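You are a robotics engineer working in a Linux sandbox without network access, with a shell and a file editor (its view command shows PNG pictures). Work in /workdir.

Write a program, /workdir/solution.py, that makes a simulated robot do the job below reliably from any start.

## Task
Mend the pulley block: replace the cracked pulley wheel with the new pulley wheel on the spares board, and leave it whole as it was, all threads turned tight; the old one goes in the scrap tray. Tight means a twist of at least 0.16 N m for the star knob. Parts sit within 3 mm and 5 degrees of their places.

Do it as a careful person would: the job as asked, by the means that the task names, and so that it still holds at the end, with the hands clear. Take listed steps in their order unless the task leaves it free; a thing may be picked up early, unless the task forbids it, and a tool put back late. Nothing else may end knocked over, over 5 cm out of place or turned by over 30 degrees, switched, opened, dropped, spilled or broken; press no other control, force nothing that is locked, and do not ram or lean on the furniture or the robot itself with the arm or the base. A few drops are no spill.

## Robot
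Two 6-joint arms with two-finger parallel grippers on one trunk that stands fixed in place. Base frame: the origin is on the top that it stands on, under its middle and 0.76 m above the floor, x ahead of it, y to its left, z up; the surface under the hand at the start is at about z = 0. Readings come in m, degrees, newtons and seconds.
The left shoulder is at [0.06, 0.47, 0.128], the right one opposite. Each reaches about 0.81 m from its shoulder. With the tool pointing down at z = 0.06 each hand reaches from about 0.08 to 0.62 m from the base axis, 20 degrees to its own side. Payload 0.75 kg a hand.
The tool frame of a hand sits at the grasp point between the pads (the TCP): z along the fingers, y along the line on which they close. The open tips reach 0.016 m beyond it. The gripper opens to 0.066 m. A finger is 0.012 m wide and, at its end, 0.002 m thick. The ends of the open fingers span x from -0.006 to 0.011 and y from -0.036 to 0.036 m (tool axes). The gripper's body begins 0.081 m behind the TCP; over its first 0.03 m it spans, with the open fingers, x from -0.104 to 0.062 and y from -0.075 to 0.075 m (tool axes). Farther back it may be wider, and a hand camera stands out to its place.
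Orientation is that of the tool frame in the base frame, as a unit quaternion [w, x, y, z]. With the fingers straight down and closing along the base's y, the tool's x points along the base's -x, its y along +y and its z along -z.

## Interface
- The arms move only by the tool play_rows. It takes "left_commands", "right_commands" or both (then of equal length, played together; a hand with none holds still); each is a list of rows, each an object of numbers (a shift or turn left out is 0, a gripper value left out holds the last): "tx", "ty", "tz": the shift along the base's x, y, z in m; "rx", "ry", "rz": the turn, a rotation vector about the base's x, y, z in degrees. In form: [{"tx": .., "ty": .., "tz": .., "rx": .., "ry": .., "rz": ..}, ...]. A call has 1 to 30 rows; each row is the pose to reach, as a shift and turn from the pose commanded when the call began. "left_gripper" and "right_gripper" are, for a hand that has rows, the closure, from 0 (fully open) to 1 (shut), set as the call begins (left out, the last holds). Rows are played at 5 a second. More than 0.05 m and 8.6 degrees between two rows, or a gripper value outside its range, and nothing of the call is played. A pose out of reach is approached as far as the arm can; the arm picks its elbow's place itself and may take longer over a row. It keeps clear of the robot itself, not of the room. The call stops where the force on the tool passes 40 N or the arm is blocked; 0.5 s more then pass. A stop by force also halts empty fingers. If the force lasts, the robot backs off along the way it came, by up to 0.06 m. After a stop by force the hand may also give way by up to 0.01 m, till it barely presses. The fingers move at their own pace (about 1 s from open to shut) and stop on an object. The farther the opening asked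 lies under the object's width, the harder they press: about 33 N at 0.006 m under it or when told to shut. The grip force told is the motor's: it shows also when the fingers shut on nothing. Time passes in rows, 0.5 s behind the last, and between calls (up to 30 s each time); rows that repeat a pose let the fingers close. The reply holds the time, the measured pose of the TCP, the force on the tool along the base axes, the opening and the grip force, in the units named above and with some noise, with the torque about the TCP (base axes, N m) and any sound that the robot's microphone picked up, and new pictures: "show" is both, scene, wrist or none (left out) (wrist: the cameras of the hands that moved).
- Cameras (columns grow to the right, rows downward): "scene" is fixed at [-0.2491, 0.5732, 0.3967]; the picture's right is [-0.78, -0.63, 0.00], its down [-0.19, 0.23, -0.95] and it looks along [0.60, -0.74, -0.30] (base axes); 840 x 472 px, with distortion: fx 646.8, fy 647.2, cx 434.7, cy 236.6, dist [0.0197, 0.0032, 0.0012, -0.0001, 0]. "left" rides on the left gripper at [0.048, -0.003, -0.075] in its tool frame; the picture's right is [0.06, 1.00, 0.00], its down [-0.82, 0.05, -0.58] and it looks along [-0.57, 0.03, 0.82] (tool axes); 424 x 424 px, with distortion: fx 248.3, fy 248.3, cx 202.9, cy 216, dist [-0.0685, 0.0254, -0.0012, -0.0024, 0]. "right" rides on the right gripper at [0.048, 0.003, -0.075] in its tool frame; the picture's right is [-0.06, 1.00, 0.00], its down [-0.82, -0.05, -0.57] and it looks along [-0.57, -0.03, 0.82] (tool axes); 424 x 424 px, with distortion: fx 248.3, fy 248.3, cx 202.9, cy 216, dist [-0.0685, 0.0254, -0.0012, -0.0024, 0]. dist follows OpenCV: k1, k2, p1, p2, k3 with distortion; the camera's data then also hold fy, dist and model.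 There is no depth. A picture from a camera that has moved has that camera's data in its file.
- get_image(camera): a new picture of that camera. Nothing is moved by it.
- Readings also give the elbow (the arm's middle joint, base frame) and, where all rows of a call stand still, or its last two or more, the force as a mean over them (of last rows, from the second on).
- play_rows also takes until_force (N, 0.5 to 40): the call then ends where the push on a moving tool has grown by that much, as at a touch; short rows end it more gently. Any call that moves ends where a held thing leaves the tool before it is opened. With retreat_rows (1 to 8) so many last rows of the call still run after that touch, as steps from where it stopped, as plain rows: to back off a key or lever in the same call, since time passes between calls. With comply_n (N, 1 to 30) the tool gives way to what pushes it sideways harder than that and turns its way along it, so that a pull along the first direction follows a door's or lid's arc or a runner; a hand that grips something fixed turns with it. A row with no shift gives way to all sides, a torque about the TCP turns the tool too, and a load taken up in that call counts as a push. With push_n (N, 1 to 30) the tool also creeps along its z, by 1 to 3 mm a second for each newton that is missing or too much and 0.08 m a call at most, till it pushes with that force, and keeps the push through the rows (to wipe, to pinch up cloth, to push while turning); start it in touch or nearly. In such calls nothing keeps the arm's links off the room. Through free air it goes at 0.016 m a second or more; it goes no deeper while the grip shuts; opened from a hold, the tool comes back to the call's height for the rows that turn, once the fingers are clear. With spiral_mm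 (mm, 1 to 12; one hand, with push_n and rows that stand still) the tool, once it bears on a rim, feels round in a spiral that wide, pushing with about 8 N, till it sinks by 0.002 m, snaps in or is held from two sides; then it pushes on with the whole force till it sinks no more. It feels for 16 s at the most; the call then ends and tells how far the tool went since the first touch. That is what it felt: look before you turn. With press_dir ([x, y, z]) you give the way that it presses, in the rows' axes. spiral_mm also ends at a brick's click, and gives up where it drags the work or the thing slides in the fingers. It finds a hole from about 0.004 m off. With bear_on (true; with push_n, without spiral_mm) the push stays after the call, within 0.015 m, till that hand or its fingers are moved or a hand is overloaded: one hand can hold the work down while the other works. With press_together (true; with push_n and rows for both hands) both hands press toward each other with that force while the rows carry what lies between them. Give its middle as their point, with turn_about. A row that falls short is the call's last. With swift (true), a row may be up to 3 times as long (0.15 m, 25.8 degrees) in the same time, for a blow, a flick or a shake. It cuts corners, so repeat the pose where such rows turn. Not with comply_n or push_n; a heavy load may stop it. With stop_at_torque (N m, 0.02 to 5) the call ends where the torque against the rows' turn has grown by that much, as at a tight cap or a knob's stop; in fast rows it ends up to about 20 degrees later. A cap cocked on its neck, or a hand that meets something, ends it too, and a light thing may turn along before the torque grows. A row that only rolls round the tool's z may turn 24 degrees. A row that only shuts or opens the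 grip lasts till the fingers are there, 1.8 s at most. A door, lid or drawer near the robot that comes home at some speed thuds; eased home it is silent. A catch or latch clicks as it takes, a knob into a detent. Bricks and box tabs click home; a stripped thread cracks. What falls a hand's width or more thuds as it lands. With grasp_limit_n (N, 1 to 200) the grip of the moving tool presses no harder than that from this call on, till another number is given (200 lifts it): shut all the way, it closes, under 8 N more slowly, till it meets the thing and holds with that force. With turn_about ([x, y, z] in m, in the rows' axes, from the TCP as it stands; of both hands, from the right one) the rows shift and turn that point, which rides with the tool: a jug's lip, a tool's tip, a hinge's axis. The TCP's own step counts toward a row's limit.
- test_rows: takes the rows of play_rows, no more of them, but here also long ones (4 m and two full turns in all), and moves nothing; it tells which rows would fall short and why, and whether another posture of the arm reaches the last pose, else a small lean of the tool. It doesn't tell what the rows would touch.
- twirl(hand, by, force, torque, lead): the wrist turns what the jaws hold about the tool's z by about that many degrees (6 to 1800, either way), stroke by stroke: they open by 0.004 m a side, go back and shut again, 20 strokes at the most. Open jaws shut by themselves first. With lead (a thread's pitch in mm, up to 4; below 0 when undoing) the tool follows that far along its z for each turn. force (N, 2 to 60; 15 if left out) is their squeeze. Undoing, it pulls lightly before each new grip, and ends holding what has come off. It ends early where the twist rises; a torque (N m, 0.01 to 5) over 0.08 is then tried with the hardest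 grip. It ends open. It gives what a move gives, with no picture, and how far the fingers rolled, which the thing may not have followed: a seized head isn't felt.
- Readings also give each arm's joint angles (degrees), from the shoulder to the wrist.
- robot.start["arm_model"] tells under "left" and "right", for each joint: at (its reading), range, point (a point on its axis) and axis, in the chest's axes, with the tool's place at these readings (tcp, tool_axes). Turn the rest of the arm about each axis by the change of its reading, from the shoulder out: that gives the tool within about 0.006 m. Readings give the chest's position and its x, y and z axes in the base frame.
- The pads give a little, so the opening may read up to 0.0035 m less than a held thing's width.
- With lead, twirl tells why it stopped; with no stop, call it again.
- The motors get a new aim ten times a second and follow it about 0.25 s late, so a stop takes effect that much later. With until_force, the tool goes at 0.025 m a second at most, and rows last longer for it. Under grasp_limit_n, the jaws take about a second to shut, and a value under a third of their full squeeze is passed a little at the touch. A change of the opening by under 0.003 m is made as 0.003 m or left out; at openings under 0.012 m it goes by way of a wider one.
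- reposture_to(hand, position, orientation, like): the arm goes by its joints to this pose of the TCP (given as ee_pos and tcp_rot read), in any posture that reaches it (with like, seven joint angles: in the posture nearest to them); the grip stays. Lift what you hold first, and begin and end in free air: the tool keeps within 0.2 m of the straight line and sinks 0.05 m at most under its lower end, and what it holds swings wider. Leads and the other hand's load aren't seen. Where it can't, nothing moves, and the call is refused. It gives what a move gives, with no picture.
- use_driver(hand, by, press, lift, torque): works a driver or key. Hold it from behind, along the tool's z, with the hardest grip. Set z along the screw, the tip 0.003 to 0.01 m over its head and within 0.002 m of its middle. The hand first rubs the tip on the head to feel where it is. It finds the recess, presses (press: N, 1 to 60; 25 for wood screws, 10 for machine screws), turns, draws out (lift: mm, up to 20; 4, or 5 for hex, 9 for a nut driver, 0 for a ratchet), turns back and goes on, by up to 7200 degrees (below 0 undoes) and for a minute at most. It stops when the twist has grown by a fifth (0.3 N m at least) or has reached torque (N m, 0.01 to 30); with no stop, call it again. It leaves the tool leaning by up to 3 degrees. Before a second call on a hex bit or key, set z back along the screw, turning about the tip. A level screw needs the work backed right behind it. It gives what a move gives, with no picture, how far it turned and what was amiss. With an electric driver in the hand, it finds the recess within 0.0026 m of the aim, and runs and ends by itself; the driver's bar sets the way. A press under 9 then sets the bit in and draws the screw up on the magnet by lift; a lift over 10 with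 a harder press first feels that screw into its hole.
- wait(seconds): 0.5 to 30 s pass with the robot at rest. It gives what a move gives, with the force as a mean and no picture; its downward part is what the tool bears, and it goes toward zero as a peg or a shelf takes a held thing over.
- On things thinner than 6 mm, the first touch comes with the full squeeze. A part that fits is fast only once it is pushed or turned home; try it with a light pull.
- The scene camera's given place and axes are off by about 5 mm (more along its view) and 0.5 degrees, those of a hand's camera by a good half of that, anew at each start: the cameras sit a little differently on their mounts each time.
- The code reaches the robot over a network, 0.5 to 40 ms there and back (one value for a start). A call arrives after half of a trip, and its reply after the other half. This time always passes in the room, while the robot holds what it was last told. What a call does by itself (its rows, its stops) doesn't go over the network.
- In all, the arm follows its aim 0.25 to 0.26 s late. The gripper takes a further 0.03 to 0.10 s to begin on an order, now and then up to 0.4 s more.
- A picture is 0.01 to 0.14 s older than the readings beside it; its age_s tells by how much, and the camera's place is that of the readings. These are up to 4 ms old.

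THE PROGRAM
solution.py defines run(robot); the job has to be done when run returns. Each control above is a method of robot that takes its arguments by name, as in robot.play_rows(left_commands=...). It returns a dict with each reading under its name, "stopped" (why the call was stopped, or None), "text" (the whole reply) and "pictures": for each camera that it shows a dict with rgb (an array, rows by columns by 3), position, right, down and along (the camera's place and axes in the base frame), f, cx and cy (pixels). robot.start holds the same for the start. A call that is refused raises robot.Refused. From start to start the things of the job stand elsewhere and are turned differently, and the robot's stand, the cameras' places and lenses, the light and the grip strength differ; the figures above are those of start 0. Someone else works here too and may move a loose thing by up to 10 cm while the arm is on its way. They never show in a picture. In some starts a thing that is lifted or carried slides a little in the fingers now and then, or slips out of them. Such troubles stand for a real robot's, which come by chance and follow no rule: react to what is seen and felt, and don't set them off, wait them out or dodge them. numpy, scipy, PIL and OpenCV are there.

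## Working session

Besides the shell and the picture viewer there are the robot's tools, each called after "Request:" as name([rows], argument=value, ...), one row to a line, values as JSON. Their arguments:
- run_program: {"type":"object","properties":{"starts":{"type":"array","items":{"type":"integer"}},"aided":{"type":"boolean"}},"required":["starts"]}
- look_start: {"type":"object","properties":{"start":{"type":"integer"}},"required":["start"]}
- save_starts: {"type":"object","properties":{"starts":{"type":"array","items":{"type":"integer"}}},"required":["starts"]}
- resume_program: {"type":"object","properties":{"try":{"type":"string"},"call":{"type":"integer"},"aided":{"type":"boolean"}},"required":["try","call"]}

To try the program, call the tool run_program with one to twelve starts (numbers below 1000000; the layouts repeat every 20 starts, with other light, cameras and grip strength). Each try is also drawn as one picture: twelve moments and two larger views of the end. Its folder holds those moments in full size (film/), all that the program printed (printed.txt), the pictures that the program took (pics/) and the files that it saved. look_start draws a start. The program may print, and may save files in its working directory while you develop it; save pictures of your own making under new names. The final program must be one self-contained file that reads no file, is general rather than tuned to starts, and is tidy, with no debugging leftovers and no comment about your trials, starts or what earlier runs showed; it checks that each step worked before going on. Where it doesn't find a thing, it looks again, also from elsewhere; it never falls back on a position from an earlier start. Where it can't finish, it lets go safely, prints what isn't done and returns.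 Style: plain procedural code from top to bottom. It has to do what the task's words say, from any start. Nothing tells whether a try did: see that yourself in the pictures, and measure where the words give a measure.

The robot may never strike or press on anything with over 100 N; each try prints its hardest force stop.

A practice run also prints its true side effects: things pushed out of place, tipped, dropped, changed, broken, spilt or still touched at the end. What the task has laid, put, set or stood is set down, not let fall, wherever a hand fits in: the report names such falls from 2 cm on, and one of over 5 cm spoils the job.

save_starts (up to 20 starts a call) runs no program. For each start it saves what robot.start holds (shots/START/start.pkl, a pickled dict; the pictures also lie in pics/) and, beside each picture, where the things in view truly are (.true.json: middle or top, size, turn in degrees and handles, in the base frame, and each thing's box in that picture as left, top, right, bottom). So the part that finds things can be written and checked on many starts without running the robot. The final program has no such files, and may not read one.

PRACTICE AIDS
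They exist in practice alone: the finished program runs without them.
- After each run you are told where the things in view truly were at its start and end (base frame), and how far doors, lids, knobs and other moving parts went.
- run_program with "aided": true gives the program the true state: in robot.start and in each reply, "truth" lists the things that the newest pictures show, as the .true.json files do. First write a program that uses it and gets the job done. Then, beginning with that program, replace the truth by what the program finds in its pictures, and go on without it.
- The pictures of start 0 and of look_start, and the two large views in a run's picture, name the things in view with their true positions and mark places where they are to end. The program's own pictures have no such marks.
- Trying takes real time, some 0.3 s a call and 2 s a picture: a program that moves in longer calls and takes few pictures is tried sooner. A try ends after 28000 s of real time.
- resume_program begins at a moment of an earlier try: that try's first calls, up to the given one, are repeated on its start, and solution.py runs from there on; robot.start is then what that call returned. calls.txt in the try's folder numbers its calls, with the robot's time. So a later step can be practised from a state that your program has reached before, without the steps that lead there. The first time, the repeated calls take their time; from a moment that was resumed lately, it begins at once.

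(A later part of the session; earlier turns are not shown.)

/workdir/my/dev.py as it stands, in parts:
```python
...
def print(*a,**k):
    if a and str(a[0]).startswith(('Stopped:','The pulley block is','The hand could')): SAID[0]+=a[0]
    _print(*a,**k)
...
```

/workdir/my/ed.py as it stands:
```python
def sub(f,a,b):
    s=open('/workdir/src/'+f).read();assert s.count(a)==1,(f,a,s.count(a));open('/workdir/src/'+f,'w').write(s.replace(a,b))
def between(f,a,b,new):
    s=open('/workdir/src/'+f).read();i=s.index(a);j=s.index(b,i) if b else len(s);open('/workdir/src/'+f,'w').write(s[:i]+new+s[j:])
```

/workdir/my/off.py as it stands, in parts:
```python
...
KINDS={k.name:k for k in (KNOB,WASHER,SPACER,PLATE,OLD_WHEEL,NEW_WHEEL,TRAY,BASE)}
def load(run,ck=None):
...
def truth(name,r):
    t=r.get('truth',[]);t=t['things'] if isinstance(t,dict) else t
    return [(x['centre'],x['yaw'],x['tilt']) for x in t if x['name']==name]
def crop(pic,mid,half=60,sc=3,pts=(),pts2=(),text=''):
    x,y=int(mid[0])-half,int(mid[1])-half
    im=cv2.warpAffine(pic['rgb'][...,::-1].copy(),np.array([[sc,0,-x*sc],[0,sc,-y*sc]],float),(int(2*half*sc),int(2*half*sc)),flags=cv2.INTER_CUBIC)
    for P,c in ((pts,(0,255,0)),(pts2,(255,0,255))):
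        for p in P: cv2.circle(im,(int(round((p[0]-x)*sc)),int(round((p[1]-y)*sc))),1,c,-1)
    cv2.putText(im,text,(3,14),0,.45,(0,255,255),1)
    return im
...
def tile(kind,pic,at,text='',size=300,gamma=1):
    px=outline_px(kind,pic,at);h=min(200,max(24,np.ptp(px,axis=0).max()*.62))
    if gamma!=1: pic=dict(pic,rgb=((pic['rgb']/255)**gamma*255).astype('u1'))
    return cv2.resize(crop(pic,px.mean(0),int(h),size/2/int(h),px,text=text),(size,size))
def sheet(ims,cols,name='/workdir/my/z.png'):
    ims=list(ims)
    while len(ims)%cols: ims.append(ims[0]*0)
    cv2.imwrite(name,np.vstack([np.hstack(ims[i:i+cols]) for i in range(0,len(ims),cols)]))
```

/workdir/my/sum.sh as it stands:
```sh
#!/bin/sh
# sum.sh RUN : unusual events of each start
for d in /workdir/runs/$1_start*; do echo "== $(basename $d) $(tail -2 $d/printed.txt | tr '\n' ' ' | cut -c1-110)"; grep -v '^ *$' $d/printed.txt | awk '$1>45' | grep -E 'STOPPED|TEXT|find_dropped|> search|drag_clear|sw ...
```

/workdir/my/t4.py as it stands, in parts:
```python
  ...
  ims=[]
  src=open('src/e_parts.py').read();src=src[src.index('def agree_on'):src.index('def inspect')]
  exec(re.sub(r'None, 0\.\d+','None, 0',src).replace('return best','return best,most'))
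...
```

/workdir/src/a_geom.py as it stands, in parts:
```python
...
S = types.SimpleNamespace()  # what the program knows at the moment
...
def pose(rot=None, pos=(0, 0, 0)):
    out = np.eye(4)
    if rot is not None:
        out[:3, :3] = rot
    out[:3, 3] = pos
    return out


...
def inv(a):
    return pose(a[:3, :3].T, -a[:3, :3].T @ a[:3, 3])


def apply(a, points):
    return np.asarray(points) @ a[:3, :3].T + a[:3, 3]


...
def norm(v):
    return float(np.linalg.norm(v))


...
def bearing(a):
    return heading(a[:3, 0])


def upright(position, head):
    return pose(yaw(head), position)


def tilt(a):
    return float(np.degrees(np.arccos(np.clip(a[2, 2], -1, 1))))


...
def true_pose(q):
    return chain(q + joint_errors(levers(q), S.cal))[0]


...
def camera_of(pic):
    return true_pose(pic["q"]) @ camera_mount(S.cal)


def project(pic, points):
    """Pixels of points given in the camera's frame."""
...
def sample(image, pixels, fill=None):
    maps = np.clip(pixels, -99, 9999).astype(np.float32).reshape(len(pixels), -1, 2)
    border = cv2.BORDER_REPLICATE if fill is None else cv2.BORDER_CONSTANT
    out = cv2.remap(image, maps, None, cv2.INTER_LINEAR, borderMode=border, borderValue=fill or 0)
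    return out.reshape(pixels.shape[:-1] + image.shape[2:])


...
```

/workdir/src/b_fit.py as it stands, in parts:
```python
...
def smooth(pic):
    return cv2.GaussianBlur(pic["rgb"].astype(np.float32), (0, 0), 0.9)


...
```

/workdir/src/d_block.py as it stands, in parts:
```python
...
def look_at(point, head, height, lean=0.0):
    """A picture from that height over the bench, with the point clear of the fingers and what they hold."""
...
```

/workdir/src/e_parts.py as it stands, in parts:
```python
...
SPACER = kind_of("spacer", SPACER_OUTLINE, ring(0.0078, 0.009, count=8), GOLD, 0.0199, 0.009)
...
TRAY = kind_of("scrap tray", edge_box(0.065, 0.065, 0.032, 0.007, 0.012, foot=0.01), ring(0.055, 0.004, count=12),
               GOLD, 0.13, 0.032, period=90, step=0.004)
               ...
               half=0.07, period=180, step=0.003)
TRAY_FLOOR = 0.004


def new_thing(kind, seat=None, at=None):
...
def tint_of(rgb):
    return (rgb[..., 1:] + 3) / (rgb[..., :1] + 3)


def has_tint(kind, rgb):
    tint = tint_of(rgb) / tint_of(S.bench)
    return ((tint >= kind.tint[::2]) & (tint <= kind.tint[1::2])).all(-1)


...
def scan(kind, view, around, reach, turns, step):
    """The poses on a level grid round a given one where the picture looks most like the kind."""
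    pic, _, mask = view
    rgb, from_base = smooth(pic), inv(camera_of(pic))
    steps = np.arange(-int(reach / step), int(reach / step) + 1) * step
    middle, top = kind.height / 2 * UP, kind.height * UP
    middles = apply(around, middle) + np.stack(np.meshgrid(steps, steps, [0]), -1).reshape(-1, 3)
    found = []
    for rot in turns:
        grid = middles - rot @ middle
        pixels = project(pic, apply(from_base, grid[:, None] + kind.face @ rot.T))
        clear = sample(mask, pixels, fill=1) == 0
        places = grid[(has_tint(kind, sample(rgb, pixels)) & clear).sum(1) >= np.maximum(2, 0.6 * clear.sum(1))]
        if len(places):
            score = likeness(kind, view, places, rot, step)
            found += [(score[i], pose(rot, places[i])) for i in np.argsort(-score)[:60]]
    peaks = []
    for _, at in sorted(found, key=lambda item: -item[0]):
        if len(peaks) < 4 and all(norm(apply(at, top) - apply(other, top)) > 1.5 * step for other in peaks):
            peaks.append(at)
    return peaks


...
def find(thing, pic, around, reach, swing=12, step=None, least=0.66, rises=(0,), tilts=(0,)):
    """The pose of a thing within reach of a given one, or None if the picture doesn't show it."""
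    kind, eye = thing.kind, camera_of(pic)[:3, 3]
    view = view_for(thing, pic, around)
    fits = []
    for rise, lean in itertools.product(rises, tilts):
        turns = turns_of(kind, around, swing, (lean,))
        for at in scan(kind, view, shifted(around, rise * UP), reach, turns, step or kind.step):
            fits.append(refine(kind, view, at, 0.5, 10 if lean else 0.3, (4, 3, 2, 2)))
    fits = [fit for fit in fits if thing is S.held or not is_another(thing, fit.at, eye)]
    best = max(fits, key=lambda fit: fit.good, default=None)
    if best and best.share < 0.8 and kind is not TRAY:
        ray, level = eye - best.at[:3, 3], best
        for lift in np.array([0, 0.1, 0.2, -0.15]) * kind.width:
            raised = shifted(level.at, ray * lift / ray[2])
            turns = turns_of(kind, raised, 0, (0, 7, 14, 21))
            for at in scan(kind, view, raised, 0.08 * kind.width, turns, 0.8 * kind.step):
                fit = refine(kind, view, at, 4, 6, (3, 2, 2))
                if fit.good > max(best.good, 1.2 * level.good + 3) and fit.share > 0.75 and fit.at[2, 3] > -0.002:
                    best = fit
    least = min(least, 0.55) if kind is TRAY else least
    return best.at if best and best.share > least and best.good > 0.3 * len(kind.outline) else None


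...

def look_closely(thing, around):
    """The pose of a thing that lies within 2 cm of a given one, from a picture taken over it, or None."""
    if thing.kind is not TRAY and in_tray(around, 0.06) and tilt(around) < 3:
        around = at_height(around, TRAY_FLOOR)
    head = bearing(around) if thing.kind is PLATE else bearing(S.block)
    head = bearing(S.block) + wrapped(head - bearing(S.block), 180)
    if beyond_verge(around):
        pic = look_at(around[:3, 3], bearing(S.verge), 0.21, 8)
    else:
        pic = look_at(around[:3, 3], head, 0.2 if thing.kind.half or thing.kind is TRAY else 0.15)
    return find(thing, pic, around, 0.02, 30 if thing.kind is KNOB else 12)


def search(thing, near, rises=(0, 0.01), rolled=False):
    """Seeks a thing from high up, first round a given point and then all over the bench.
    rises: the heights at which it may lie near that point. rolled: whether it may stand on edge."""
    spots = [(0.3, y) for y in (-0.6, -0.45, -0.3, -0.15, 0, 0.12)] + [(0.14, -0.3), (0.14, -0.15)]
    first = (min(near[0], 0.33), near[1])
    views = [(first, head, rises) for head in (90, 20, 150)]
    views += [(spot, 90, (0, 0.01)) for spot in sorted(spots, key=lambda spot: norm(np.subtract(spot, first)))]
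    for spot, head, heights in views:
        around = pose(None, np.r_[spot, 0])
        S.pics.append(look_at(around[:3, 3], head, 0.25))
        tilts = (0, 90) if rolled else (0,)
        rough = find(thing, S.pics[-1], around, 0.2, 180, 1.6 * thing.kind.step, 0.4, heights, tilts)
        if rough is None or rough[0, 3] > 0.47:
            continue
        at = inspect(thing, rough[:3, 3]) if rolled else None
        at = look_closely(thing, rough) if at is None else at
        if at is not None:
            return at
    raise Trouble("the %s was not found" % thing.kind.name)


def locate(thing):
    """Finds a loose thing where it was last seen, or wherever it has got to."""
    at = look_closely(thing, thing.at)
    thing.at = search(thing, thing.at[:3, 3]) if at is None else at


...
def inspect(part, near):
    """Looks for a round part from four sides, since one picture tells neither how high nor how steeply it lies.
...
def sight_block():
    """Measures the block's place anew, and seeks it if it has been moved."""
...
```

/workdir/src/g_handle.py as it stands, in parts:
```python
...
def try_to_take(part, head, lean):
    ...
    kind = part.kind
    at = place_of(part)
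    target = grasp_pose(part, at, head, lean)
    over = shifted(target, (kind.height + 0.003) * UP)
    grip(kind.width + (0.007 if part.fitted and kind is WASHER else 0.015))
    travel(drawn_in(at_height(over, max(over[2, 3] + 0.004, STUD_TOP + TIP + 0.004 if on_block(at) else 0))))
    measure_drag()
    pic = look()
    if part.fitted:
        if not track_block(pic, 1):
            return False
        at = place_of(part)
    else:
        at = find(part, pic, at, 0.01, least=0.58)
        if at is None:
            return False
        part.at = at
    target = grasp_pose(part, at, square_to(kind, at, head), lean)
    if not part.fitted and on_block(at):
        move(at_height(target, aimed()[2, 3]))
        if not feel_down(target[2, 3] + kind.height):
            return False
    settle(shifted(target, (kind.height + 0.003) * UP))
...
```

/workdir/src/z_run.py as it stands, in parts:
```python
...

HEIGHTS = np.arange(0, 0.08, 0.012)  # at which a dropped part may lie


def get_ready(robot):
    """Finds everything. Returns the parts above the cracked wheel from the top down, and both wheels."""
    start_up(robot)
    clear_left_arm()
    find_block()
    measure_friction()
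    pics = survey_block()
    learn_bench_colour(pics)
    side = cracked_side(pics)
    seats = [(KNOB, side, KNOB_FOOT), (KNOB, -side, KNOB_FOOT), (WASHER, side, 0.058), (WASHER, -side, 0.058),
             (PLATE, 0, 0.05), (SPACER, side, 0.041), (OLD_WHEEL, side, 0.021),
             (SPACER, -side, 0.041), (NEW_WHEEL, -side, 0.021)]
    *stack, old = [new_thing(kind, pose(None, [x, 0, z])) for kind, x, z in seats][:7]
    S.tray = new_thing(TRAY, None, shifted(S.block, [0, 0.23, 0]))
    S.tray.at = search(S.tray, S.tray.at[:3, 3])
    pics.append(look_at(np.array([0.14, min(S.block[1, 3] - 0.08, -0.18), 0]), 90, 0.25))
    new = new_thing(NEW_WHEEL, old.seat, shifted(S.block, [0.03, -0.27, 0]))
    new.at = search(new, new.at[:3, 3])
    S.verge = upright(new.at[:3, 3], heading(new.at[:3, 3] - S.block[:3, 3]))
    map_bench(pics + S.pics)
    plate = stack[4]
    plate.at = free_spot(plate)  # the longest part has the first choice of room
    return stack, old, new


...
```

```bash
cd /workdir; my/sum.sh 032 120 10; cat my/off.py; cat my/show.py
```

```text
== 032_start115 done The pulley block is mended, and the cracked wheel lies in the scrap tray. calls 756 real 1020 sim 1655.9 
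391 find(spacer, pic, <[ 272.6 -147.2   41.3] y66 t0.2>, 0.008, 6) -> None 16 0.57
408 STOPPED stopped in row 8 (right hand): the held thing left the tool; the commanded pose is now the measured one
408 > find_dropped(cover plate)
411 release() -> None 74.9 75.3
411 > search(cover plate, [ 0.2  -0.07  0.11], [0.   0.01 0.02 0.04 0.05 0.06 0.07])
419 > drag_clear(cover plate)
505 find(washer, pic, <[ 272.5 -147.1   57.9] y65 t0.2>, 0.008, 6) -> None 24 0.71
608 release() -> None 74.9 67.0
749 release() -> None 66.8 67.0
755 release() -> None 66.8 67.0
== 032_start116 done The pulley block is mended, and the cracked wheel lies in the scrap tray. calls 671 real 928 sim 1453.3 
245 find(washer, pic, <[149.4  29.8  39.8] y113 t0.4>, 0.008, 6) -> None 34 0.71
440 > search(washer, [ 0.13 -0.12 -0.  ])
565 release() -> None 74.8 67.3
664 release() -> None 66.7 67.3
670 release() -> None 66.7 67.3
== 032_start117 done The pulley block is mended, and the cracked wheel lies in the scrap tray. calls 695 real 934 sim 1486.7 
348 > park(new wheel)
412 find(spacer, pic, <[ 319.4 -186.2   40.7] y94 t0.2>, 0.008, 6) -> None 19 0.61
467 find(washer, pic, <[312.1 -86.1  58.4] y94 t0.1>, 0.008, 6) -> None 22 0.51
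493 find(washer, pic, <[ 319.5 -186.2   57.8] y94 t0.3>, 0.008, 6) -> None 18 0.44
597 release() -> None 75.4 66.8
688 release() -> None 67.1 66.8
694 release() -> None 67.1 66.8
== 032_start118 done The pulley block is mended, and the cracked wheel lies in the scrap tray. calls 683 real 931 sim 1501.2 
352 find(spacer, pic, <[ 225.4 -350.3   40.5] y62 t0.2>, 0.008, 6) -> None 16 0.57
370 > take_anew(cover plate)
396 > take_anew(cover plate)
581 release() -> None 75.1 66.8
676 release() -> None 66.8 66.8
682 release() -> None 66.8 66.8
== 032_start119 done Stopped: the spacer was not found. Not done: take off the spacer, throw out the cracked wheel, put on the
275 > search(spacer, [ 0.28 -0.25  0.  ])
305 find(spacer, pic, <[139.4 108.8   4. ] y0 t0.0>, 0.02, 12) -> None 22 0.42
313 find(spacer, pic, <[158.4 220.7  10. ] y-0 t0.0>, 0.02, 12) -> None 23 0.44
315 release() -> None 74.9 75.2
== 032_start120 done The pulley block is mended, and the cracked wheel lies in the scrap tray. calls 683 real 887 sim 1439.1 
358 find(spacer, pic, <[ 219.9 -118.2   40.8] y98 t0.3>, 0.008, 6) -> None 16 0.64
404 > search(washer, [ 0.08 -0.13 -0.  ])
560 release() -> None 75.2 67.0
676 release() -> None 66.8 67.0
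682 release() -> None 66.8 67.0
== 032_start121 done The pulley block is mended, and the cracked wheel lies in the scrap tray. calls 630 real 847 sim 1349.9 
361 find(spacer, pic, <[ 201.9 -208.2   41.2] y68 t0.2>, 0.008, 6) -> None 20 0.61
404 find(washer, pic, <[ 256.8 -308.9   16.3] y68 t0.2>, 0.008, 6) -> None 32 0.71
532 release() -> None 74.9 67.0
623 release() -> None 66.7 67.0
629 release() -> None 66.7 67.0
== 032_start122 done The pulley block is mended, and the cracked wheel lies in the scrap tray. calls 655 real 863 sim 1392.0 
365 find(spacer, pic, <[ 189.5 -135.    40.7] y88 t0.2>, 0.008, 6) -> None 18 0.64
403 > search(washer, [ 0.25 -0.24 -0.  ])
421 find(washer, pic, <[191.7 -35.   86.9] y88 t0.4>, 0.008, 6) -> None 33 0.70
555 release() -> None 75.2 66.8
648 release() -> None 66.8 66.8
654 release() -> None 66.8 66.8
== 032_start123 done The pulley block is mended, and the cracked wheel lies in the scrap tray. calls 775 real 1056 sim 1707.5 
336 > park(new wheel)
396 find(spacer, pic, <[ 193.9 -133.2   41. ] y121 t0.2>, 0.008, 6) -> None 17 0.63
415 STOPPED stopped in row 6 (right hand): the held thing left the tool; the commanded pose is now the measured one
415 > find_dropped(cover plate)
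418 release() -> None 75.4 75.7
418 > search(cover plate, [ 0.26 -0.06  0.1 ], [0.   0.01 0.02 0.04 0.05 0.06 0.07])
552 > take_anew(star knob)
571 > search(star knob, [ 0.26 -0.06 -0.  ])
669 release() -> None 75.4 67.3
768 release() -> None 66.8 67.3
== 032_start124 done The pulley block is mended, and the cracked wheel lies in the scrap tray. calls 636 real 855 sim 1379.8 
362 find(spacer, pic, <[ 366.1 -224.4   41.1] y78 t0.3>, 0.008, 6) -> None 19 0.73
441 find(washer, pic, <[ 366.3 -224.6   57.9] y78 t0.4>, 0.008, 6) -> None 17 0.44
533 release() -> None 75.0 66.6
629 release() -> None 66.7 66.6
635 release() -> None 66.7 66.6
== 032_start125 done The pulley block is mended, and the cracked wheel lies in the scrap tray. calls 632 real 859 sim 1346.8 
357 find(spacer, pic, <[ 300.7 -228.4   40.7] y76 t0.3>, 0.008, 6) -> None 18 0.69
535 release() -> None 74.9 66.8
625 release() -> None 66.8 66.8
631 release() -> None 66.8 66.8
== 032_start126 done The pulley block is mended, and the cracked wheel lies in the scrap tray. calls 670 real 940 sim 1432.7 
323 > park(new wheel)
375 find(spacer, pic, <[ 267.8 -161.3   88.6] y88 t0.1>, 0.008, 6) -> None 27 0.63
383 find(spacer, pic, <[ 267.4 -159.8   40.4] y88 t0.3>, 0.008, 6) -> None 18 0.64
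434 find(washer, pic, <[270.4 -60.6  58.2] y88 t0.1>, 0.008, 6) -> None 16 0.46
454 find(washer, pic, <[ 267.2 -161.8   86.2] y88 t0.3>, 0.008, 6) -> None 31 0.67
462 find(washer, pic, <[ 267.5 -160.3   58.1] y88 t0.2>, 0.008, 6) -> None 17 0.47
558 release() -> None 74.9 66.8
663 release() -> None 66.5 66.8
669 release() -> None 66.5 66.8
import glob,pickle,sys,time
for f in sorted(glob.glob('/workdir/src/[a-z]_*.py')): exec(open(f).read())
np.set_printoptions(precision=2,suppress=True,linewidth=200)
KINDS={k.name:k for k in (KNOB,WASHER,SPACER,PLATE,OLD_WHEEL,NEW_WHEEL,TRAY,BASE)}
def load(run,ck=None):
    st,log=pickle.load(open('/workdir/runs/'+run+'/log.pkl','rb'))
    f='/workdir/runs/'+run+'/ck_%s.pkl'%ck if ck else sorted(glob.glob('/workdir/runs/'+run+'/ck_*.pkl'))[0]
    vars(S).update(pickle.load(open(f,'rb')))
    for t in getattr(S,'things',[]): t.kind=KINDS[t.kind.name]
    S.tray=S.things[-2]
    if not hasattr(S,'verge'): n=S.things[-1].at if S.things[-1].at is not None and S.things[-1].at[1,3]<S.block[1,3]-.15 else shifted(S.block,[0,-.3,0]);S.verge=upright(n[:3,3],heading(n[:3,3]-S.block[:3,3]))
    P={n:dict(r['pictures']['right'],q=read_joints(r),opening=r['right_finger_gap'],reply=r) for n,_,_,r in log if 'right' in r.get('pictures',{})}
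    return P,log
class Replay:
    def __init__(s,st,log): s.start=st;s.log=log;s.n=0;s.Refused=KeyError
    def __getattr__(s,name):
        def g(**k):
            s.n+=1;return s.log[s.n-1][3]
        return g
def replay_start(run):
    st,log=pickle.load(open('/workdir/runs/'+run+'/log.pkl','rb'))
    start_up(Replay(st,log));clear_left_arm();find_block();measure_friction();pics=survey_block();learn_bench_colour(pics)
    P={n:dict(r['pictures']['right'],q=read_joints(r),opening=r['right_finger_gap'],reply=r) for n,_,_,r in log if 'right' in r.get('pictures',{})}
    return P,log
def truth(name,r):
    t=r.get('truth',[]);t=t['things'] if isinstance(t,dict) else t
    return [(x['centre'],x['yaw'],x['tilt']) for x in t if x['name']==name]
def crop(pic,mid,half=60,sc=3,pts=(),pts2=(),text=''):
    x,y=int(mid[0])-half,int(mid[1])-half
    im=cv2.warpAffine(pic['rgb'][...,::-1].copy(),np.array([[sc,0,-x*sc],[0,sc,-y*sc]],float),(int(2*half*sc),int(2*half*sc)),flags=cv2.INTER_CUBIC)
    for P,c in ((pts,(0,255,0)),(pts2,(255,0,255))):
        for p in P: cv2.circle(im,(int(round((p[0]-x)*sc)),int(round((p[1]-y)*sc))),1,c,-1)
    cv2.putText(im,text,(3,14),0,.45,(0,255,255),1)
    return im
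def outline_px(kind,pic,at):
    seen=inv(camera_of(pic))@at;return project(pic,apply(seen,facing(kind.outline,inv(seen)[:3,3])))
def tile(kind,pic,at,text='',size=300,gamma=1):
    px=outline_px(kind,pic,at);h=min(200,max(24,np.ptp(px,axis=0).max()*.62))
    if gamma!=1: pic=dict(pic,rgb=((pic['rgb']/255)**gamma*255).astype('u1'))
    return cv2.resize(crop(pic,px.mean(0),int(h),size/2/int(h),px,text=text),(size,size))
def sheet(ims,cols,name='/workdir/my/z.png'):
    ims=list(ims)
    while len(ims)%cols: ims.append(ims[0]*0)
    cv2.imwrite(name,np.vstack([np.hstack(ims[i:i+cols]) for i in range(0,len(ims),cols)]))
import sys,pickle,cv2,numpy as np
# show.py RUN cols crop(x0,y0,x1,y1|full) scale call...
st,log=pickle.load(open('runs/'+sys.argv[1]+'/log.pkl','rb'))
cols=int(sys.argv[2]);c=[0,0,424,424] if sys.argv[3]=='full' else list(map(int,sys.argv[3].split(',')));sc=float(sys.argv[4])
P={n:r['pictures']['right']['rgb'] for n,_,_,r in log if 'right' in r.get('pictures',{})}
ns=[]
for a in sys.argv[5:]:
    if '-' in a: lo,hi=map(int,a.split('-'));ns+=[n for n in P if lo<=n<=hi]
    else: ns.append(min(P,key=lambda n:abs(n-int(a))))
ims=[]
for n in ns:
    im=cv2.resize(P[n][c[1]:c[3],c[0]:c[2],::-1],None,fx=sc,fy=sc,interpolation=cv2.INTER_CUBIC if sc>1 else cv2.INTER_AREA).copy();cv2.putText(im,str(n),(4,16),0,.55,(0,255,255),1);ims.append(im)
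while len(ims)%cols: ims.append(ims[0]*0)
cv2.imwrite('my/z.png',np.vstack([np.hstack(ims[i:i+cols]) for i in range(0,len(ims),cols)]))
```

```bash
cd /workdir; ls runs/032_start119/ck_*; cat > my/t119.py <<'E'
exec(open('/workdir/my/off.py').read())
P,log=load('032_start119',sys.argv[1])
print('bench',S.bench,tint_of(S.bench))
ims=[]
at=upright([0.27,-0.252,0],0)
for n in [k for k in P if 250<=k<=301]:
    pic=P[n];t=truth('brass spacer',pic['reply'])
    a=at if n>=275 else None
    if a is None:
        a=pose(None,np.array(min(t,key=lambda x:norm(np.array(x[0])-true_pose(pic['q'])[:3,3]))[0])-[0,0,.0045])
    px=project(pic,apply(inv(camera_of(pic)),apply(a,SPACER.face)))
    rgb=sample(smooth(pic),px[:,None])[:,0]
    print(n,'rgb',np.median(rgb,0),'tint',np.median(tint_of(rgb)/tint_of(S.bench),0),has_tint(SPACER,rgb).sum())
    ims.append(tile(SPACER,pic,a,str(n),200) if 0 else cv2.resize(crop(pic,px.mean(0),30,3,text=str(n)),(180,180)))
sheet(ims,7)
E
python3 my/t119.py $(ls runs/032_start119/ck_* | sed 's/.*ck_//;s/.pkl//' | sort -n | tail -1)
```

```text
runs/032_start119/ck_112.pkl
runs/032_start119/ck_191.pkl
runs/032_start119/ck_211.pkl
runs/032_start119/ck_232.pkl
runs/032_start119/ck_254.pkl
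runs/032_start119/ck_39.pkl
bench [213.1  188.06 146.67] [0.88 0.69]
254 rgb [159.94 137.18 101.48] tint [0.98 0.79] 3
256 rgb [158.35 140.97  96.21] tint [0.99 0.87] 2
260 rgb [145.65 127.7   75.98] tint [0.98 0.84] 3
269 rgb [117.49  82.04  37.4 ] tint [0.98 0.83] 3
275 rgb [142.96 126.09  94.98] tint [0.99 0.89] 1
277 rgb [166.67 147.04 104.99] tint [1.   0.89] 1
279 rgb [122.65 101.62  52.53] tint [0.91 0.64] 4
281 rgb [151.38 134.39 103.68] tint [1.   0.92] 1
283 rgb [148.84 129.76  67.84] tint [0.94 0.76] 3
285 rgb [136.45 120.41  91.55] tint [0.99 0.9 ] 1
287 rgb [167.8  149.2  117.66] tint [1.01 1.02] 0
289 rgb [196.7  175.76 141.34] tint [1.02 1.05] 0
291 rgb [161.54 130.48  62.33] tint [0.9  0.58] 5
293 rgb [145.59 129.42  98.12] tint [1.   0.91] 1
295 rgb [148.41 122.33  64.34] tint [0.9  0.52] 5
297 rgb [162.9  144.44 109.75] tint [1.01 0.92] 1
299 rgb [194.36 167.69  92.41] tint [0.97 0.65] 4
301 rgb [145.37 128.84  97.95] tint [1.   0.89] 1
```

View /workdir/my/z.png

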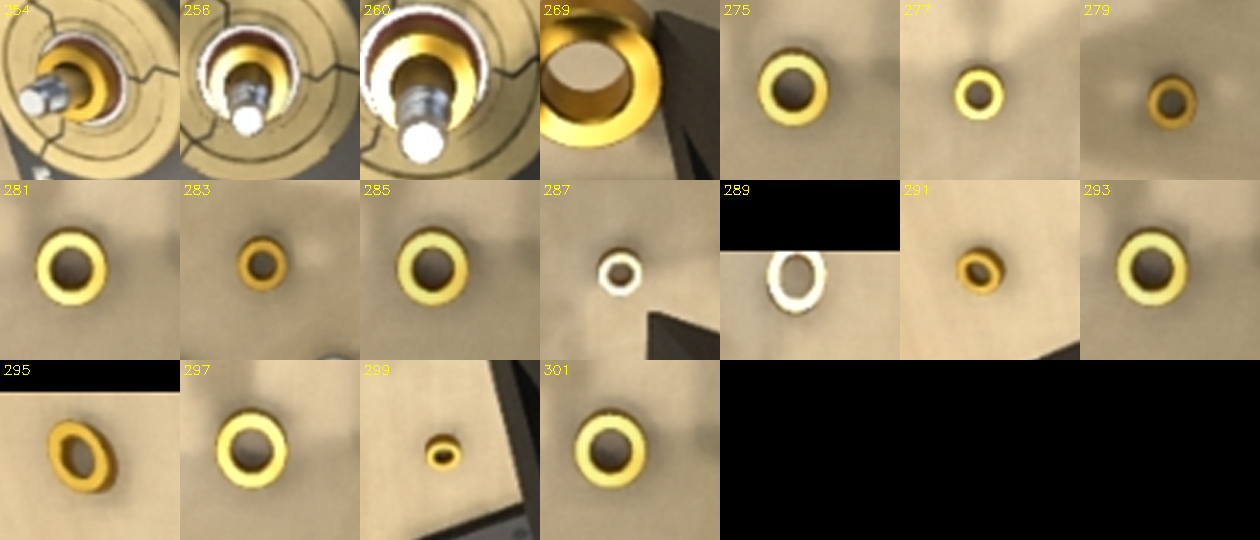

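```bash
cd /workdir; cat > my/tint.py <<'E'
exec(open('/workdir/my/off.py').read())
import re,os
name=sys.argv[1];kind=KINDS[name];rows=[]
for d in sorted(glob.glob('/workdir/runs/026_*')+glob.glob('/workdir/runs/032_*')):
    run=os.path.basename(d);P,log=load(run);L=[]
    for l in open(d+'/printed.txt'):
        m=re.match(r'\s*(\d+) find\(%s, pic, <\[(.*?)\] y(\S+) .*?>, (0.02|0.01)[,)].* -> (None|<\[(.*?)\] y(\S+))'%name,l)
        if not m: continue
        n=int(m.group(1));p=np.array((m.group(6) or m.group(2)).split(),float)/1000;pic=P[n]
        px=project(pic,apply(inv(camera_of(pic)),apply(upright(p,float(m.group(7) or m.group(3))),kind.face)))
        rgb=sample(smooth(pic),px[:,None])[:,0];t=np.median(tint_of(rgb)/tint_of(S.bench),0)
        L.append((has_tint(kind,rgb).sum(),'%d%s R%.0f %.2f %.2f n%d'%(n,'' if m.group(6) else '!',np.median(rgb[:,0]),t[0],t[1],has_tint(kind,rgb).sum())))
    print(run[9:],'bench %.0f %.2f %.2f'%(S.bench[0],*tint_of(S.bench)),' | '.join(x[1] for x in sorted(L)[:3]))
E
python3 my/tint.py spacer
```

```text
103 bench 168 0.86 0.67 359 R213 0.93 0.56 n7 | 292 R221 0.92 0.56 n8 | 363 R79 0.84 0.30 n8
104 bench 135 0.91 0.76 306 R136 0.88 0.47 n7 | 361 R142 0.88 0.45 n7 | 365 R92 0.86 0.36 n8
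105 bench 140 0.94 0.76 290 R112 0.88 0.42 n8 | 348 R114 0.87 0.43 n8 | 352 R99 0.87 0.35 n8
106 bench 153 0.90 0.73 282 R151 0.91 0.51 n7 | 357 R164 0.91 0.51 n8 | 361 R52 0.84 0.26 n8
107 bench 159 0.83 0.63 294 R151 0.88 0.43 n8 | 389 R179 0.90 0.46 n8 | 393 R73 0.84 0.26 n8
108 bench 157 0.88 0.68 286 R139 0.88 0.46 n8 | 342 R143 0.88 0.46 n8 | 346 R102 0.87 0.36 n8
109 bench 188 0.88 0.71 283 R164 0.89 0.45 n8 | 338 R194 0.90 0.51 n8 | 342 R84 0.84 0.31 n8
110 bench 198 0.83 0.62 290! R47 1.10 1.40 n0 | 355! R42 1.09 1.38 n0 | 286! R247 1.17 0.89 n3
111 bench 179 0.91 0.71 280 R208 0.93 0.54 n8 | 339 R197 0.94 0.55 n8 | 343! R168 0.91 0.52 n8
112 bench 152 0.89 0.70 358! R131 1.00 1.01 n0 | 360! R152 1.01 1.02 n0 | 287 R165 0.90 0.48 n8
113 bench 186 0.86 0.70 343 R107 0.87 0.37 n7 | 282 R202 0.90 0.50 n8 | 339 R169 0.91 0.50 n8
114 bench 178 0.86 0.65 365 R99 0.97 0.86 n2 | 361 R214 0.96 0.63 n7 | 284 R181 0.94 0.59 n8
115 bench 147 0.86 0.66 304 R167 0.87 0.41 n8 | 368 R154 0.88 0.42 n8 | 372 R176 0.86 0.35 n8
116 bench 171 0.85 0.63 350 R247 1.03 0.68 n4 | 293 R198 0.89 0.45 n5 | 354 R156 0.86 0.34 n6
117 bench 147 0.88 0.70 392 R103 0.85 0.33 n6 | 305 R114 0.85 0.38 n8 | 388 R111 0.86 0.39 n8
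118 bench 151 0.87 0.69 278 R145 0.89 0.43 n8 | 332 R189 0.92 0.44 n8 | 336 R100 0.87 0.33 n8
119 bench 213 0.88 0.69 297! R173 1.01 0.99 n0 | 281! R159 1.01 0.88 n1 | 285! R212 1.04 0.79 n1
120 bench 186 0.89 0.69 340 R93 0.85 0.31 n7 | 280 R159 0.88 0.41 n8 | 336 R172 0.88 0.42 n8
121 bench 178 0.90 0.69 283 R162 0.89 0.42 n8 | 341 R162 0.89 0.44 n8 | 345 R79 0.85 0.29 n8
122 bench 152 0.82 0.62 288 R182 0.89 0.44 n8 | 344 R209 0.89 0.45 n8 | 348 R53 0.83 0.24 n8
123 bench 159 0.91 0.75 295 R143 0.88 0.43 n8 | 373 R154 0.89 0.46 n8 | 377 R133 0.87 0.38 n8
124 bench 141 0.89 0.70 284 R172 0.89 0.44 n6 | 340 R177 0.89 0.45 n6 | 344 R90 0.86 0.33 n8
125 bench 152 0.86 0.64 282 R142 0.87 0.42 n8 | 338 R152 0.87 0.43 n8 | 342 R101 0.86 0.33 n8
126 bench 152 0.90 0.72 283 R135 0.86 0.42 n8 | 361 R131 0.86 0.41 n8 | 365 R76 0.84 0.29 n8
```

```bash
cd /workdir; sed -i 's/sorted(L)\[:3\]/sorted(L)[:2]/; s/^    print(run\[9:\]/    if L and sorted(L)[0][0]<7: print(run[9:]/' my/tint.py; for k in washer "cover plate" "star knob" "cracked wheel" "new wheel"; do echo "== $k"; python3 my/tint.py "$k"; done
```

```text
== washer
116 bench 171 0.85 0.63 438! R160 1.02 1.06 n0 | 440! R168 1.02 1.06 n0
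120 bench 186 0.89 0.69 404! R197 1.00 1.01 n0 | 217 R219 1.12 1.33 n8
122 bench 152 0.82 0.62 401! R94 1.02 1.06 n0 | 403! R137 1.01 1.04 n0
== cover plate
== star knob
123 bench 159 0.91 0.75 569! R152 1.01 1.03 n0 | 571! R155 1.01 1.03 n0
== cracked wheel
== new wheel
103 bench 168 0.86 0.67 326! R135 0.99 1.00 n0 | 328! R122 1.00 0.99 n0
107 bench 159 0.83 0.63 327! R100 1.00 0.99 n0 | 329! R130 1.00 1.01 n0
```

```bash
cd /workdir; python3 - <<'E'
import sys; sys.path.insert(0,'my')
from ed import *
sub('e_parts.py','''        places = grid[(has_tint(kind, sample(rgb, pixels)) & clear).sum(1) >= np.maximum(2, 0.6 * clear.sum(1))]
''','''        seen = sample(rgb, pixels)
        alike = has_tint(kind, seen) | (seen[..., 0] > GLARE) & (reach < 0.03)
        places = grid[(alike & clear).sum(1) >= np.maximum(2, 0.6 * clear.sum(1))]
''')
sub('e_parts.py','''    """The poses on a level grid round a given one where the picture looks most like the kind."""
''','''    """The poses on a level grid round a given one where the picture looks most like the kind.
    Where its place is about known, glare may stand in for its tint."""
''')
sub('e_parts.py','''TRAY_FLOOR = 0.004
''','''TRAY_FLOOR = 0.004
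GLARE = 225  # brightness from which a picture's colours wash out
''')
sub('e_parts.py','''def look_closely(thing, around):''','''def look_closely(thing, around, swing=0):''')
sub('e_parts.py','''        pic = look_at(around[:3, 3], bearing(S.verge), 0.21, 8)
    else:
        pic = look_at(around[:3, 3], head, 0.2 if thing.kind.half or thing.kind is TRAY else 0.15)
''','''        pic = look_at(around[:3, 3], bearing(S.verge) + swing / 4, 0.21, 8)
    else:
        pic = look_at(around[:3, 3], head + swing, 0.2 if thing.kind.half or thing.kind is TRAY else 0.15)
''')
sub('e_parts.py','''    for spot, head, heights in views:
''','''    swings = itertools.cycle((0, -45, 35))
    for spot, head, heights in views:
''')
sub('e_parts.py','''        at = look_closely(thing, rough) if at is None else at
''','''        at = look_closely(thing, rough, next(swings)) if at is None else at
''')
E
cat > my/t119.py <<'E'
exec(open('/workdir/my/off.py').read())
for run,ck,ns,p in (('032_start119',254,(275,281,285,293,297,301),(.2754,-.2503)),('026_start110',None,(286,),None)):
    P,log=load(run,ck);th=[t for t in S.things if t.kind is SPACER][0];S.held=None
    for n in ns:
        pic=P[n]
        if p is None:
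            t=truth('brass spacer',pic['reply']);p=min(t,key=lambda x:x[0][2])[0][:2]
        for z in (0,.01):
            a=upright([*p,z],0);t=time.time();r=find(th,pic,a,0.02)
            if r is None: print(n,z,None);continue
            px=project(pic,apply(inv(camera_of(pic)),apply(r,SPACER.face)));rgb=sample(smooth(pic),px[:,None])[:,0]
            print(n,z,r[:3,3]*1000,round(tilt(r),1),rgb[:,0].round(),(tint_of(rgb)/tint_of(S.bench))[:,1],'%.2fs'%(time.time()-t))
E
python3 my/t119.py; grep -n "find(spacer" runs/026_start110/printed.txt | sed -n 1,12p | cut -c1-200
```

```text
275 0 [ 275.15 -250.44   -0.06] 0.0 [239. 239. 240. 237. 235. 237. 237. 241.] [0.82 0.8  0.79 0.69 0.59 0.73 0.87 0.89] 0.20s
275 0.01 None
281 0 [ 275.45 -250.74   -0.05] 0.0 [248. 245. 244. 247. 244. 243. 248. 247.] [0.84 0.88 0.95 0.8  0.64 0.75 0.9  0.92] 0.21s
281 0.01 [ 273.62 -247.8     2.21] 25.3 [249. 249. 247. 247. 243. 243. 248. 248.] [0.84 0.89 0.96 0.81 0.63 0.76 0.9  0.92] 0.15s
285 0 [ 275.26 -250.53   -0.06] 0.0 [231. 228. 228. 228. 226. 225. 229. 231.] [0.82 0.79 0.81 0.68 0.58 0.73 0.86 0.88] 0.16s
285 0.01 None
293 0 [ 275.18 -250.73   -0.05] 0.0 [237. 234. 231. 236. 231. 228. 235. 234.] [0.79 0.88 0.95 0.81 0.65 0.75 0.89 0.88] 0.17s
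293 0.01 None
297 0 [ 274.78 -248.57   -1.62] 11.3 [249. 250. 250. 249. 246. 251. 251. 251.] [0.74 0.84 0.89 0.82 0.75 0.9  0.93 0.85] 0.23s
297 0.01 None
301 0 [ 275.31 -250.48   -0.04] 0.0 [243. 242. 244. 242. 239. 240. 241. 247.] [0.91 0.82 0.82 0.69 0.61 0.8  0.86 0.89] 0.22s
301 0.01 None
286 0 [164.89 -85.58  -0.02] 0.0 [254. 254. 254. 237. 200. 231. 253. 253.] [1.07 1.22 1.06 0.44 0.42 0.4  0.8  0.96] 0.20s
286 0.01 [165.74 -86.14   2.99] 6.9 [253. 254. 254. 236. 198. 228. 253. 253.] [1.07 1.22 1.04 0.43 0.42 0.41 0.79 0.96] 0.21s
241:   280 find(spacer, pic, <[164.2 -84.6  41. ] y92 t0.2>, 0.008, 6) -> <[164.1 -84.6  40.7] y92 t0.2> 39 0.95 true-est [-12.1   8.6  -2.2] yaw -86.0 tilt 0
248:   286 find(spacer, pic, <[164.9 -84.8   0. ] y92 t0.0>, 0.02, 12) -> None 
250:    288 find(spacer, pic, <[164.9 -84.8   0. ] y0 t0.0>, 0.2, 180, 0.0024, 0.4, [..], [..]) -> <[ 339.9 -116.2    0. ] y-0 t0.0> 29 0.56 true-est [-31.9  14.2  41.5] yaw -86.0 tilt 0
251:    290 find(spacer, pic, <[ 339.9 -116.2    0. ] y-0 t0.0>, 0.02, 12) -> None 28 0.54
252:    292 find(spacer, pic, <[164.9 -84.8   0. ] y0 t0.0>, 0.2, 180, 0.0024, 0.4, [..], [..]) -> <[167.2 -86.5   2.3] y1 t11.3> 49 0.94 true-est [-13.3   9.5  -1.7] yaw -86.0 tilt 0
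253:    294 find(spacer, pic, <[167.2 -86.5   2.3] y1 t11.3>, 0.02, 12) -> <[164.7 -83.4  -0.2] y2 t13.2> 46 0.88 true-est [-11.6   7.4   0.8] yaw -86.0 tilt 0
316:   351 find(spacer, pic, <[164.7 -83.4  -0.2] y2 t13.2>, 0.02, 12) -> None 
318:    353 find(spacer, pic, <[164.7 -83.4   0. ] y0 t0.0>, 0.2, 180, 0.0024, 0.4, [..], [..]) -> <[ 340.5 -116.7    0. ] y0 t0.0> 26 0.50 true-est [-32.5  14.7  41.5] yaw -86.0 tilt 0
319:    355 find(spacer, pic, <[ 340.5 -116.7    0. ] y0 t0.0>, 0.02, 12) -> None 
320:    357 find(spacer, pic, <[164.7 -83.4   0. ] y0 t0.0>, 0.2, 180, 0.0024, 0.4, [..], [..]) -> <[167.6 -86.1   2.1] y1 t12.8> 49 0.94 true-est [-13.6   9.   -1.5] yaw -86.0 tilt 0
321:    359 find(spacer, pic, <[167.6 -86.1   2.1] y1 t12.8>, 0.02, 12) -> <[164.7 -82.7  -1.4] y2 t13.4> 49 0.94 true-est [-11.6   6.8   2.1] yaw -86.0 tilt 0
326:   363 find(spacer, pic, <[164.7 -82.7  -1.4] y2 t13.4>, 0.01) -> <[165.4 -81.9  -1.6] y2 t13.4> 36 0.69 true-est [-12.3   5.9   2.2] yaw -86.0 tilt 0
```

```bash
cd /workdir; python3 - <<'E'
import sys; sys.path.insert(0,'my')
from ed import *
sub('e_parts.py','GLARE = 225 ','GLARE = 205 ')
sub('e_parts.py','''                if fit.good > max(best.good, 1.2 * level.good + 3) and fit.share > 0.75 and fit.at[2, 3] > -0.002:
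                    best = fit
''','''                sunk = fit.at[2, 3] < max(-0.002, kind.width * (norm(fit.at[2, :2]) / 2 - 0.1))
                if fit.good > max(best.good, 1.2 * level.good + 3) and fit.share > 0.75 and not sunk:
                    best = fit
''')
sub('e_parts.py','''def search(thing, near, rises=(0, 0.01), rolled=False):
    """Seeks a thing from high up, first round a given point and then all over the bench.
    rises: the heights at which it may lie near that point. rolled: whether it may stand on edge."""
''','''def search(thing, near, rises=(0,), rolled=False):
    """Seeks a thing from high up, first round a given point and then all over the bench.
    rises: the heights at which it may lie, farther off only the first two. rolled: whether it may stand on edge."""
''')
sub('e_parts.py','''    views += [(spot, 90, (0, 0.01)) for spot''','''    views += [(spot, 90, rises[:2]) for spot''')
sub('e_parts.py','''    thing.at = search(thing, thing.at[:3, 3]) if at is None else at
''','''    rises = (0, thing.at[2, 3]) if thing.at[2, 3] > 0.003 else (0,)
    thing.at = search(thing, thing.at[:3, 3], rises) if at is None else at
''')
sub('z_run.py','''    new.at = search(new, new.at[:3, 3])
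''','''    new.at = search(new, new.at[:3, 3], (0, BOARD_TOP))
''')
sub('z_run.py','''HEIGHTS = np.arange(0, 0.08, 0.012)  # at which a dropped part may lie
''','''BOARD_TOP = 0.01  # of the spares board
HEIGHTS = np.arange(0, 0.08, 0.012)  # at which a dropped part may lie
''')
sub('g_handle.py','''        if part.fitted:
            sight_block()
        else:
            locate(part)
        swing, beyond''','''        if part.fitted:
            sight_block()
        else:
            at = inspect(part, part.at[:3, 3]) if attempt in (3, 5) and not part.kind.period else None
            part.at = part.at if at is None else at
            locate(part)
        swing, beyond''')
E
python3 my/t119.py; for s in 116 120 122 123; do grep -A8 -E "^ *(4|5)[0-9][0-9] > search\((washer|star)" runs/032_start$s/printed.txt | grep find | cut -c1-210 | head -3; done
```

```text
275 0 [ 275.15 -250.44   -0.06] 0.0 [239. 239. 240. 237. 235. 237. 237. 241.] [0.82 0.8  0.79 0.69 0.59 0.73 0.87 0.89] 0.21s
275 0.01 None
281 0 [ 275.45 -250.74   -0.05] 0.0 [248. 245. 244. 247. 244. 243. 248. 247.] [0.84 0.88 0.95 0.8  0.64 0.75 0.9  0.92] 0.26s
281 0.01 None
285 0 [ 275.26 -250.53   -0.06] 0.0 [231. 228. 228. 228. 226. 225. 229. 231.] [0.82 0.79 0.81 0.68 0.58 0.73 0.86 0.88] 0.20s
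285 0.01 [ 275.47 -247.13    2.34] 25.0 [230. 227. 228. 227. 226. 225. 230. 231.] [0.82 0.79 0.81 0.67 0.58 0.74 0.86 0.88] 0.23s
293 0 [ 275.18 -250.73   -0.05] 0.0 [237. 234. 231. 236. 231. 228. 235. 234.] [0.79 0.88 0.95 0.81 0.65 0.75 0.89 0.88] 0.23s
293 0.01 [ 273.45 -248.41    4.61] 25.4 [237. 237. 234. 235. 231. 226. 233. 234.] [0.79 0.88 0.95 0.81 0.65 0.76 0.89 0.88] 0.19s
297 0 [ 275.43 -250.73   -0.03] 0.0 [249. 250. 249. 249. 246. 249. 250. 249.] [0.74 0.84 0.89 0.81 0.75 0.9  0.93 0.86] 0.22s
297 0.01 None
301 0 [ 275.31 -250.48   -0.04] 0.0 [243. 242. 244. 242. 239. 240. 241. 247.] [0.91 0.82 0.82 0.69 0.61 0.8  0.86 0.89] 0.27s
301 0.01 [ 273.59 -247.6     2.48] 24.6 [243. 241. 245. 242. 239. 240. 241. 247.] [0.91 0.82 0.83 0.7  0.61 0.8  0.86 0.89] 0.23s
286 0 [164.89 -85.58  -0.02] 0.0 [254. 254. 254. 237. 200. 231. 253. 253.] [1.07 1.22 1.06 0.44 0.42 0.4  0.8  0.96] 0.20s
286 0.01 [165.74 -86.14   2.99] 6.9 [253. 254. 254. 236. 198. 228. 253. 253.] [1.07 1.22 1.04 0.43 0.42 0.41 0.79 0.96] 0.21s
    442 find(washer, pic, <[ 129.1 -124.     0. ] y0 t0.0>, 0.2, 180, 0.0024, 0.4, [..], [..]) -> <[182.9 -92.2  -0. ] y0 t0.0> 50 0.83 true-est [ 5.1 -0.8  0. ] yaw -68.0 tilt 0
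    444 find(washer, pic, <[182.9 -92.2  -0. ] y0 t0.0>, 0.02, 12) -> <[182.6 -91.7  -0.1] y0 t0.0> 51 0.85 true-est [ 5.4 -1.3  0.1] yaw -68.0 tilt 0
   448 find(washer, pic, <[182.6 -91.7  -0.1] y0 t0.0>, 0.01) -> <[182.7 -91.7  -0.1] y0 t0.1> 48 0.80 true-est [ 5.3 -1.3  0.1] yaw -68.0 tilt 0
    406 find(washer, pic, <[  75.5 -130.2    0. ] y0 t0.0>, 0.2, 180, 0.0024, 0.4, [..], [..]) -> <[ 117.6 -163.7   -0. ] y-0 t0.0> 60 1.00 true-est [2.4 1.7 0. ] yaw -81.0 tilt 0
    408 find(washer, pic, <[ 117.6 -163.7   -0. ] y-0 t0.0>, 0.02, 12) -> <[ 117.2 -163.2   -0. ] y-0 t0.0> 57 0.95 true-est [2.8 1.2 0. ] yaw -81.0 tilt 0
   412 find(washer, pic, <[ 117.2 -163.2   -0. ] y-0 t0.0>, 0.01) -> <[ 117.6 -163.3    0.1] y0 t0.1> 57 0.95 true-est [ 2.4  1.3 -0.1] yaw -81.0 tilt 0
    405 find(washer, pic, <[ 250.7 -239.     0. ] y0 t0.0>, 0.2, 180, 0.0024, 0.4, [..], [..]) -> <[ 340.6 -253.3   -0.1] y-0 t0.0> 50 0.83 true-est [-5.6  0.3  0.1] yaw -94.0 tilt 0
    407 find(washer, pic, <[ 340.6 -253.3   -0.1] y-0 t0.0>, 0.02, 12) -> <[ 340.5 -253.1   -0.1] y0 t0.0> 50 0.83 true-est [-5.5  0.1  0.1] yaw -94.0 tilt 0
   411 find(washer, pic, <[ 340.5 -253.1   -0.1] y0 t0.0>, 0.01) -> <[ 340.9 -252.9   -0. ] y0 t0.0> 53 0.88 true-est [-5.9 -0.1  0. ] yaw -94.0 tilt 0
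       573 find(star knob, pic, <[264.6 -64.2   0. ] y0 t0.0>, 0.2, 180, 0.0024, 0.4, [..], [..]) -> <[334.4 -14.5  -0.1] y15 t0.0> 69 0.91 true-est [ 6.6 -2.5  0.4] yaw 44.0 tilt 0
       575 find(star knob, pic, <[334.4 -14.5  -0.1] y15 t0.0>, 0.02, 30) -> <[334.1 -14.6  -0.3] y14 t0.0> 72 0.95 true-est [ 6.9 -2.4  0.6] yaw 44.0 tilt 0
      579 find(star knob, pic, <[334.1 -14.6  -0.3] y14 t0.0>, 0.01) -> <[334.7 -14.4  -0.3] y15 t0.1> 65 0.86 true-est [ 6.3 -2.6  0.5] yaw 44.0 tilt 0
```

```bash
cd /workdir; grep -n -E "cover plate" runs/032_start124/printed.txt | cut -c1-190; python3 - <<'E'
import pickle,glob,os
for d in sorted(glob.glob('runs/026_*')+glob.glob('runs/032_*')+glob.glob('runs/015_*')):
    st,log=pickle.load(open(d+'/log.pkl','rb'));out={}
    for n,_,_,r in log:
        t=r.get('truth',[]);t=t['things'] if isinstance(t,dict) else t
        for x in t:
            if x['name'] in('cover plate','pulley bracket'): out[x['name']]=(x['yaw'],x['tilt'])
    a,b=out['cover plate'],out['pulley bracket']
    if abs((a[0]-b[0]+180)%360-180)>3 or a[1]>3: print(d,a,b)
E
```

```text
9:45 free_spot(cover plate) -> <[ 280. -195.    0.] y78 t0.0> 
208:243 > take_off(cover plate)
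209: 243 > take(cover plate)
212:  245 choose_grasp(cover plate, 78.1, 0) -> [..] 78 0
213:  245 > try_to_take(cover plate, 78.1, 0)
221: 254 > park(cover plate)
222:  254 free_spot(cover plate) -> <[ 270. -220.    0.] y78 t0.0> 
223:   256 find(cover plate, pic, <[ 269.4 -219.5   41.4] y78 t0.2>, 0.008, 6) -> <[ 269.5 -219.1   41.1] y78 t0.1> 69 0.78 true-est [ 4.5 -6.8  0.9] yaw -103.0 tilt 0
224:  256 check_hold(cover plate) -> pic <[ 3. -0. 18.] y180 t179.9>
225:  256 > lower(cover plate, <[ 270.6 -217.    18. ] y-102 t179.9>, 0)
229:  260 > locate(cover plate)
230:   262 find(cover plate, pic, <[ 269.9 -220.2   -0. ] y78 t0.0>, 0.02, 12) -> <[ 269.8 -220.7   -0.4] y78 t0.1> 111 0.99 true-est [ 4.2 -6.3  0.4] yaw -103.0 tilt 0
342:364 > put_on(cover plate)
345: 366 > take(cover plate, None, 0)
346:  366 > locate(cover plate)
347:   368 find(cover plate, pic, <[ 269.8 -220.7   -0.4] y78 t0.1>, 0.02, 12) -> <[ 269.2 -220.6   -0.8] y78 t0.1> 112 1.00 true-est [ 4.8 -6.4  0.8] yaw -103.0 tilt 0
348:  368 choose_grasp(cover plate, 78.23, 0) -> [..] 258 0
349:  368 > try_to_take(cover plate, 258.2, 0)
352:   373 find(cover plate, pic, <[ 269.2 -220.6   -0.8] y78 t0.1>, 0.01) -> <[ 269.7 -220.8   -0.9] y78 t0.4> 86 0.89 true-est [ 4.3 -6.2  0.9] yaw -103.0 tilt 0
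357:  379 find(cover plate, pic, <[ 269.3 -221.4   14. ] y-102 t0.7>, 0.008, 6) -> <[ 269.4 -221.2   14. ] y-102 t0.8> 79 0.90 true-est [ 4.6 -6.9  1. ] yaw -103.0 tilt 0
358: 379 check_hold(cover plate) -> pic <[ 2.8 -0.  19.2] y180 t179.3>
359: 379 > fit_on(cover plate)
360:  379 > line_up(cover plate, 0, 0)
361:    382 find(cover plate, pic, <[ 376.7 -177.8   85.3] y78 t0.7>, 0.008, 6) -> <[ 376.7 -177.7   85.3] y78 t0.6> 76 0.86 true-est [ 5.3 -9.3  0.7] yaw 77.0 tilt 1
362:   382 check_hold(cover plate) -> pic <[ 2.8 -0.  19.2] y180 t179.3>
368:   389 find(cover plate, pic, <[ 376.6 -174.8   49.6] y78 t0.1>, 0.008, 6) -> <[ 376.9 -173.7   49.5] y78 t0.3> 54 0.87 true-est [  5.2 -10.3   1.5] yaw 77.0 tilt 1
369:  389 check_hold(cover plate) -> pic <[ 1.6 -0.  19.3] y180 t179.5>
runs/032_start124 (77.0, 0) (-103.0, 0)
```

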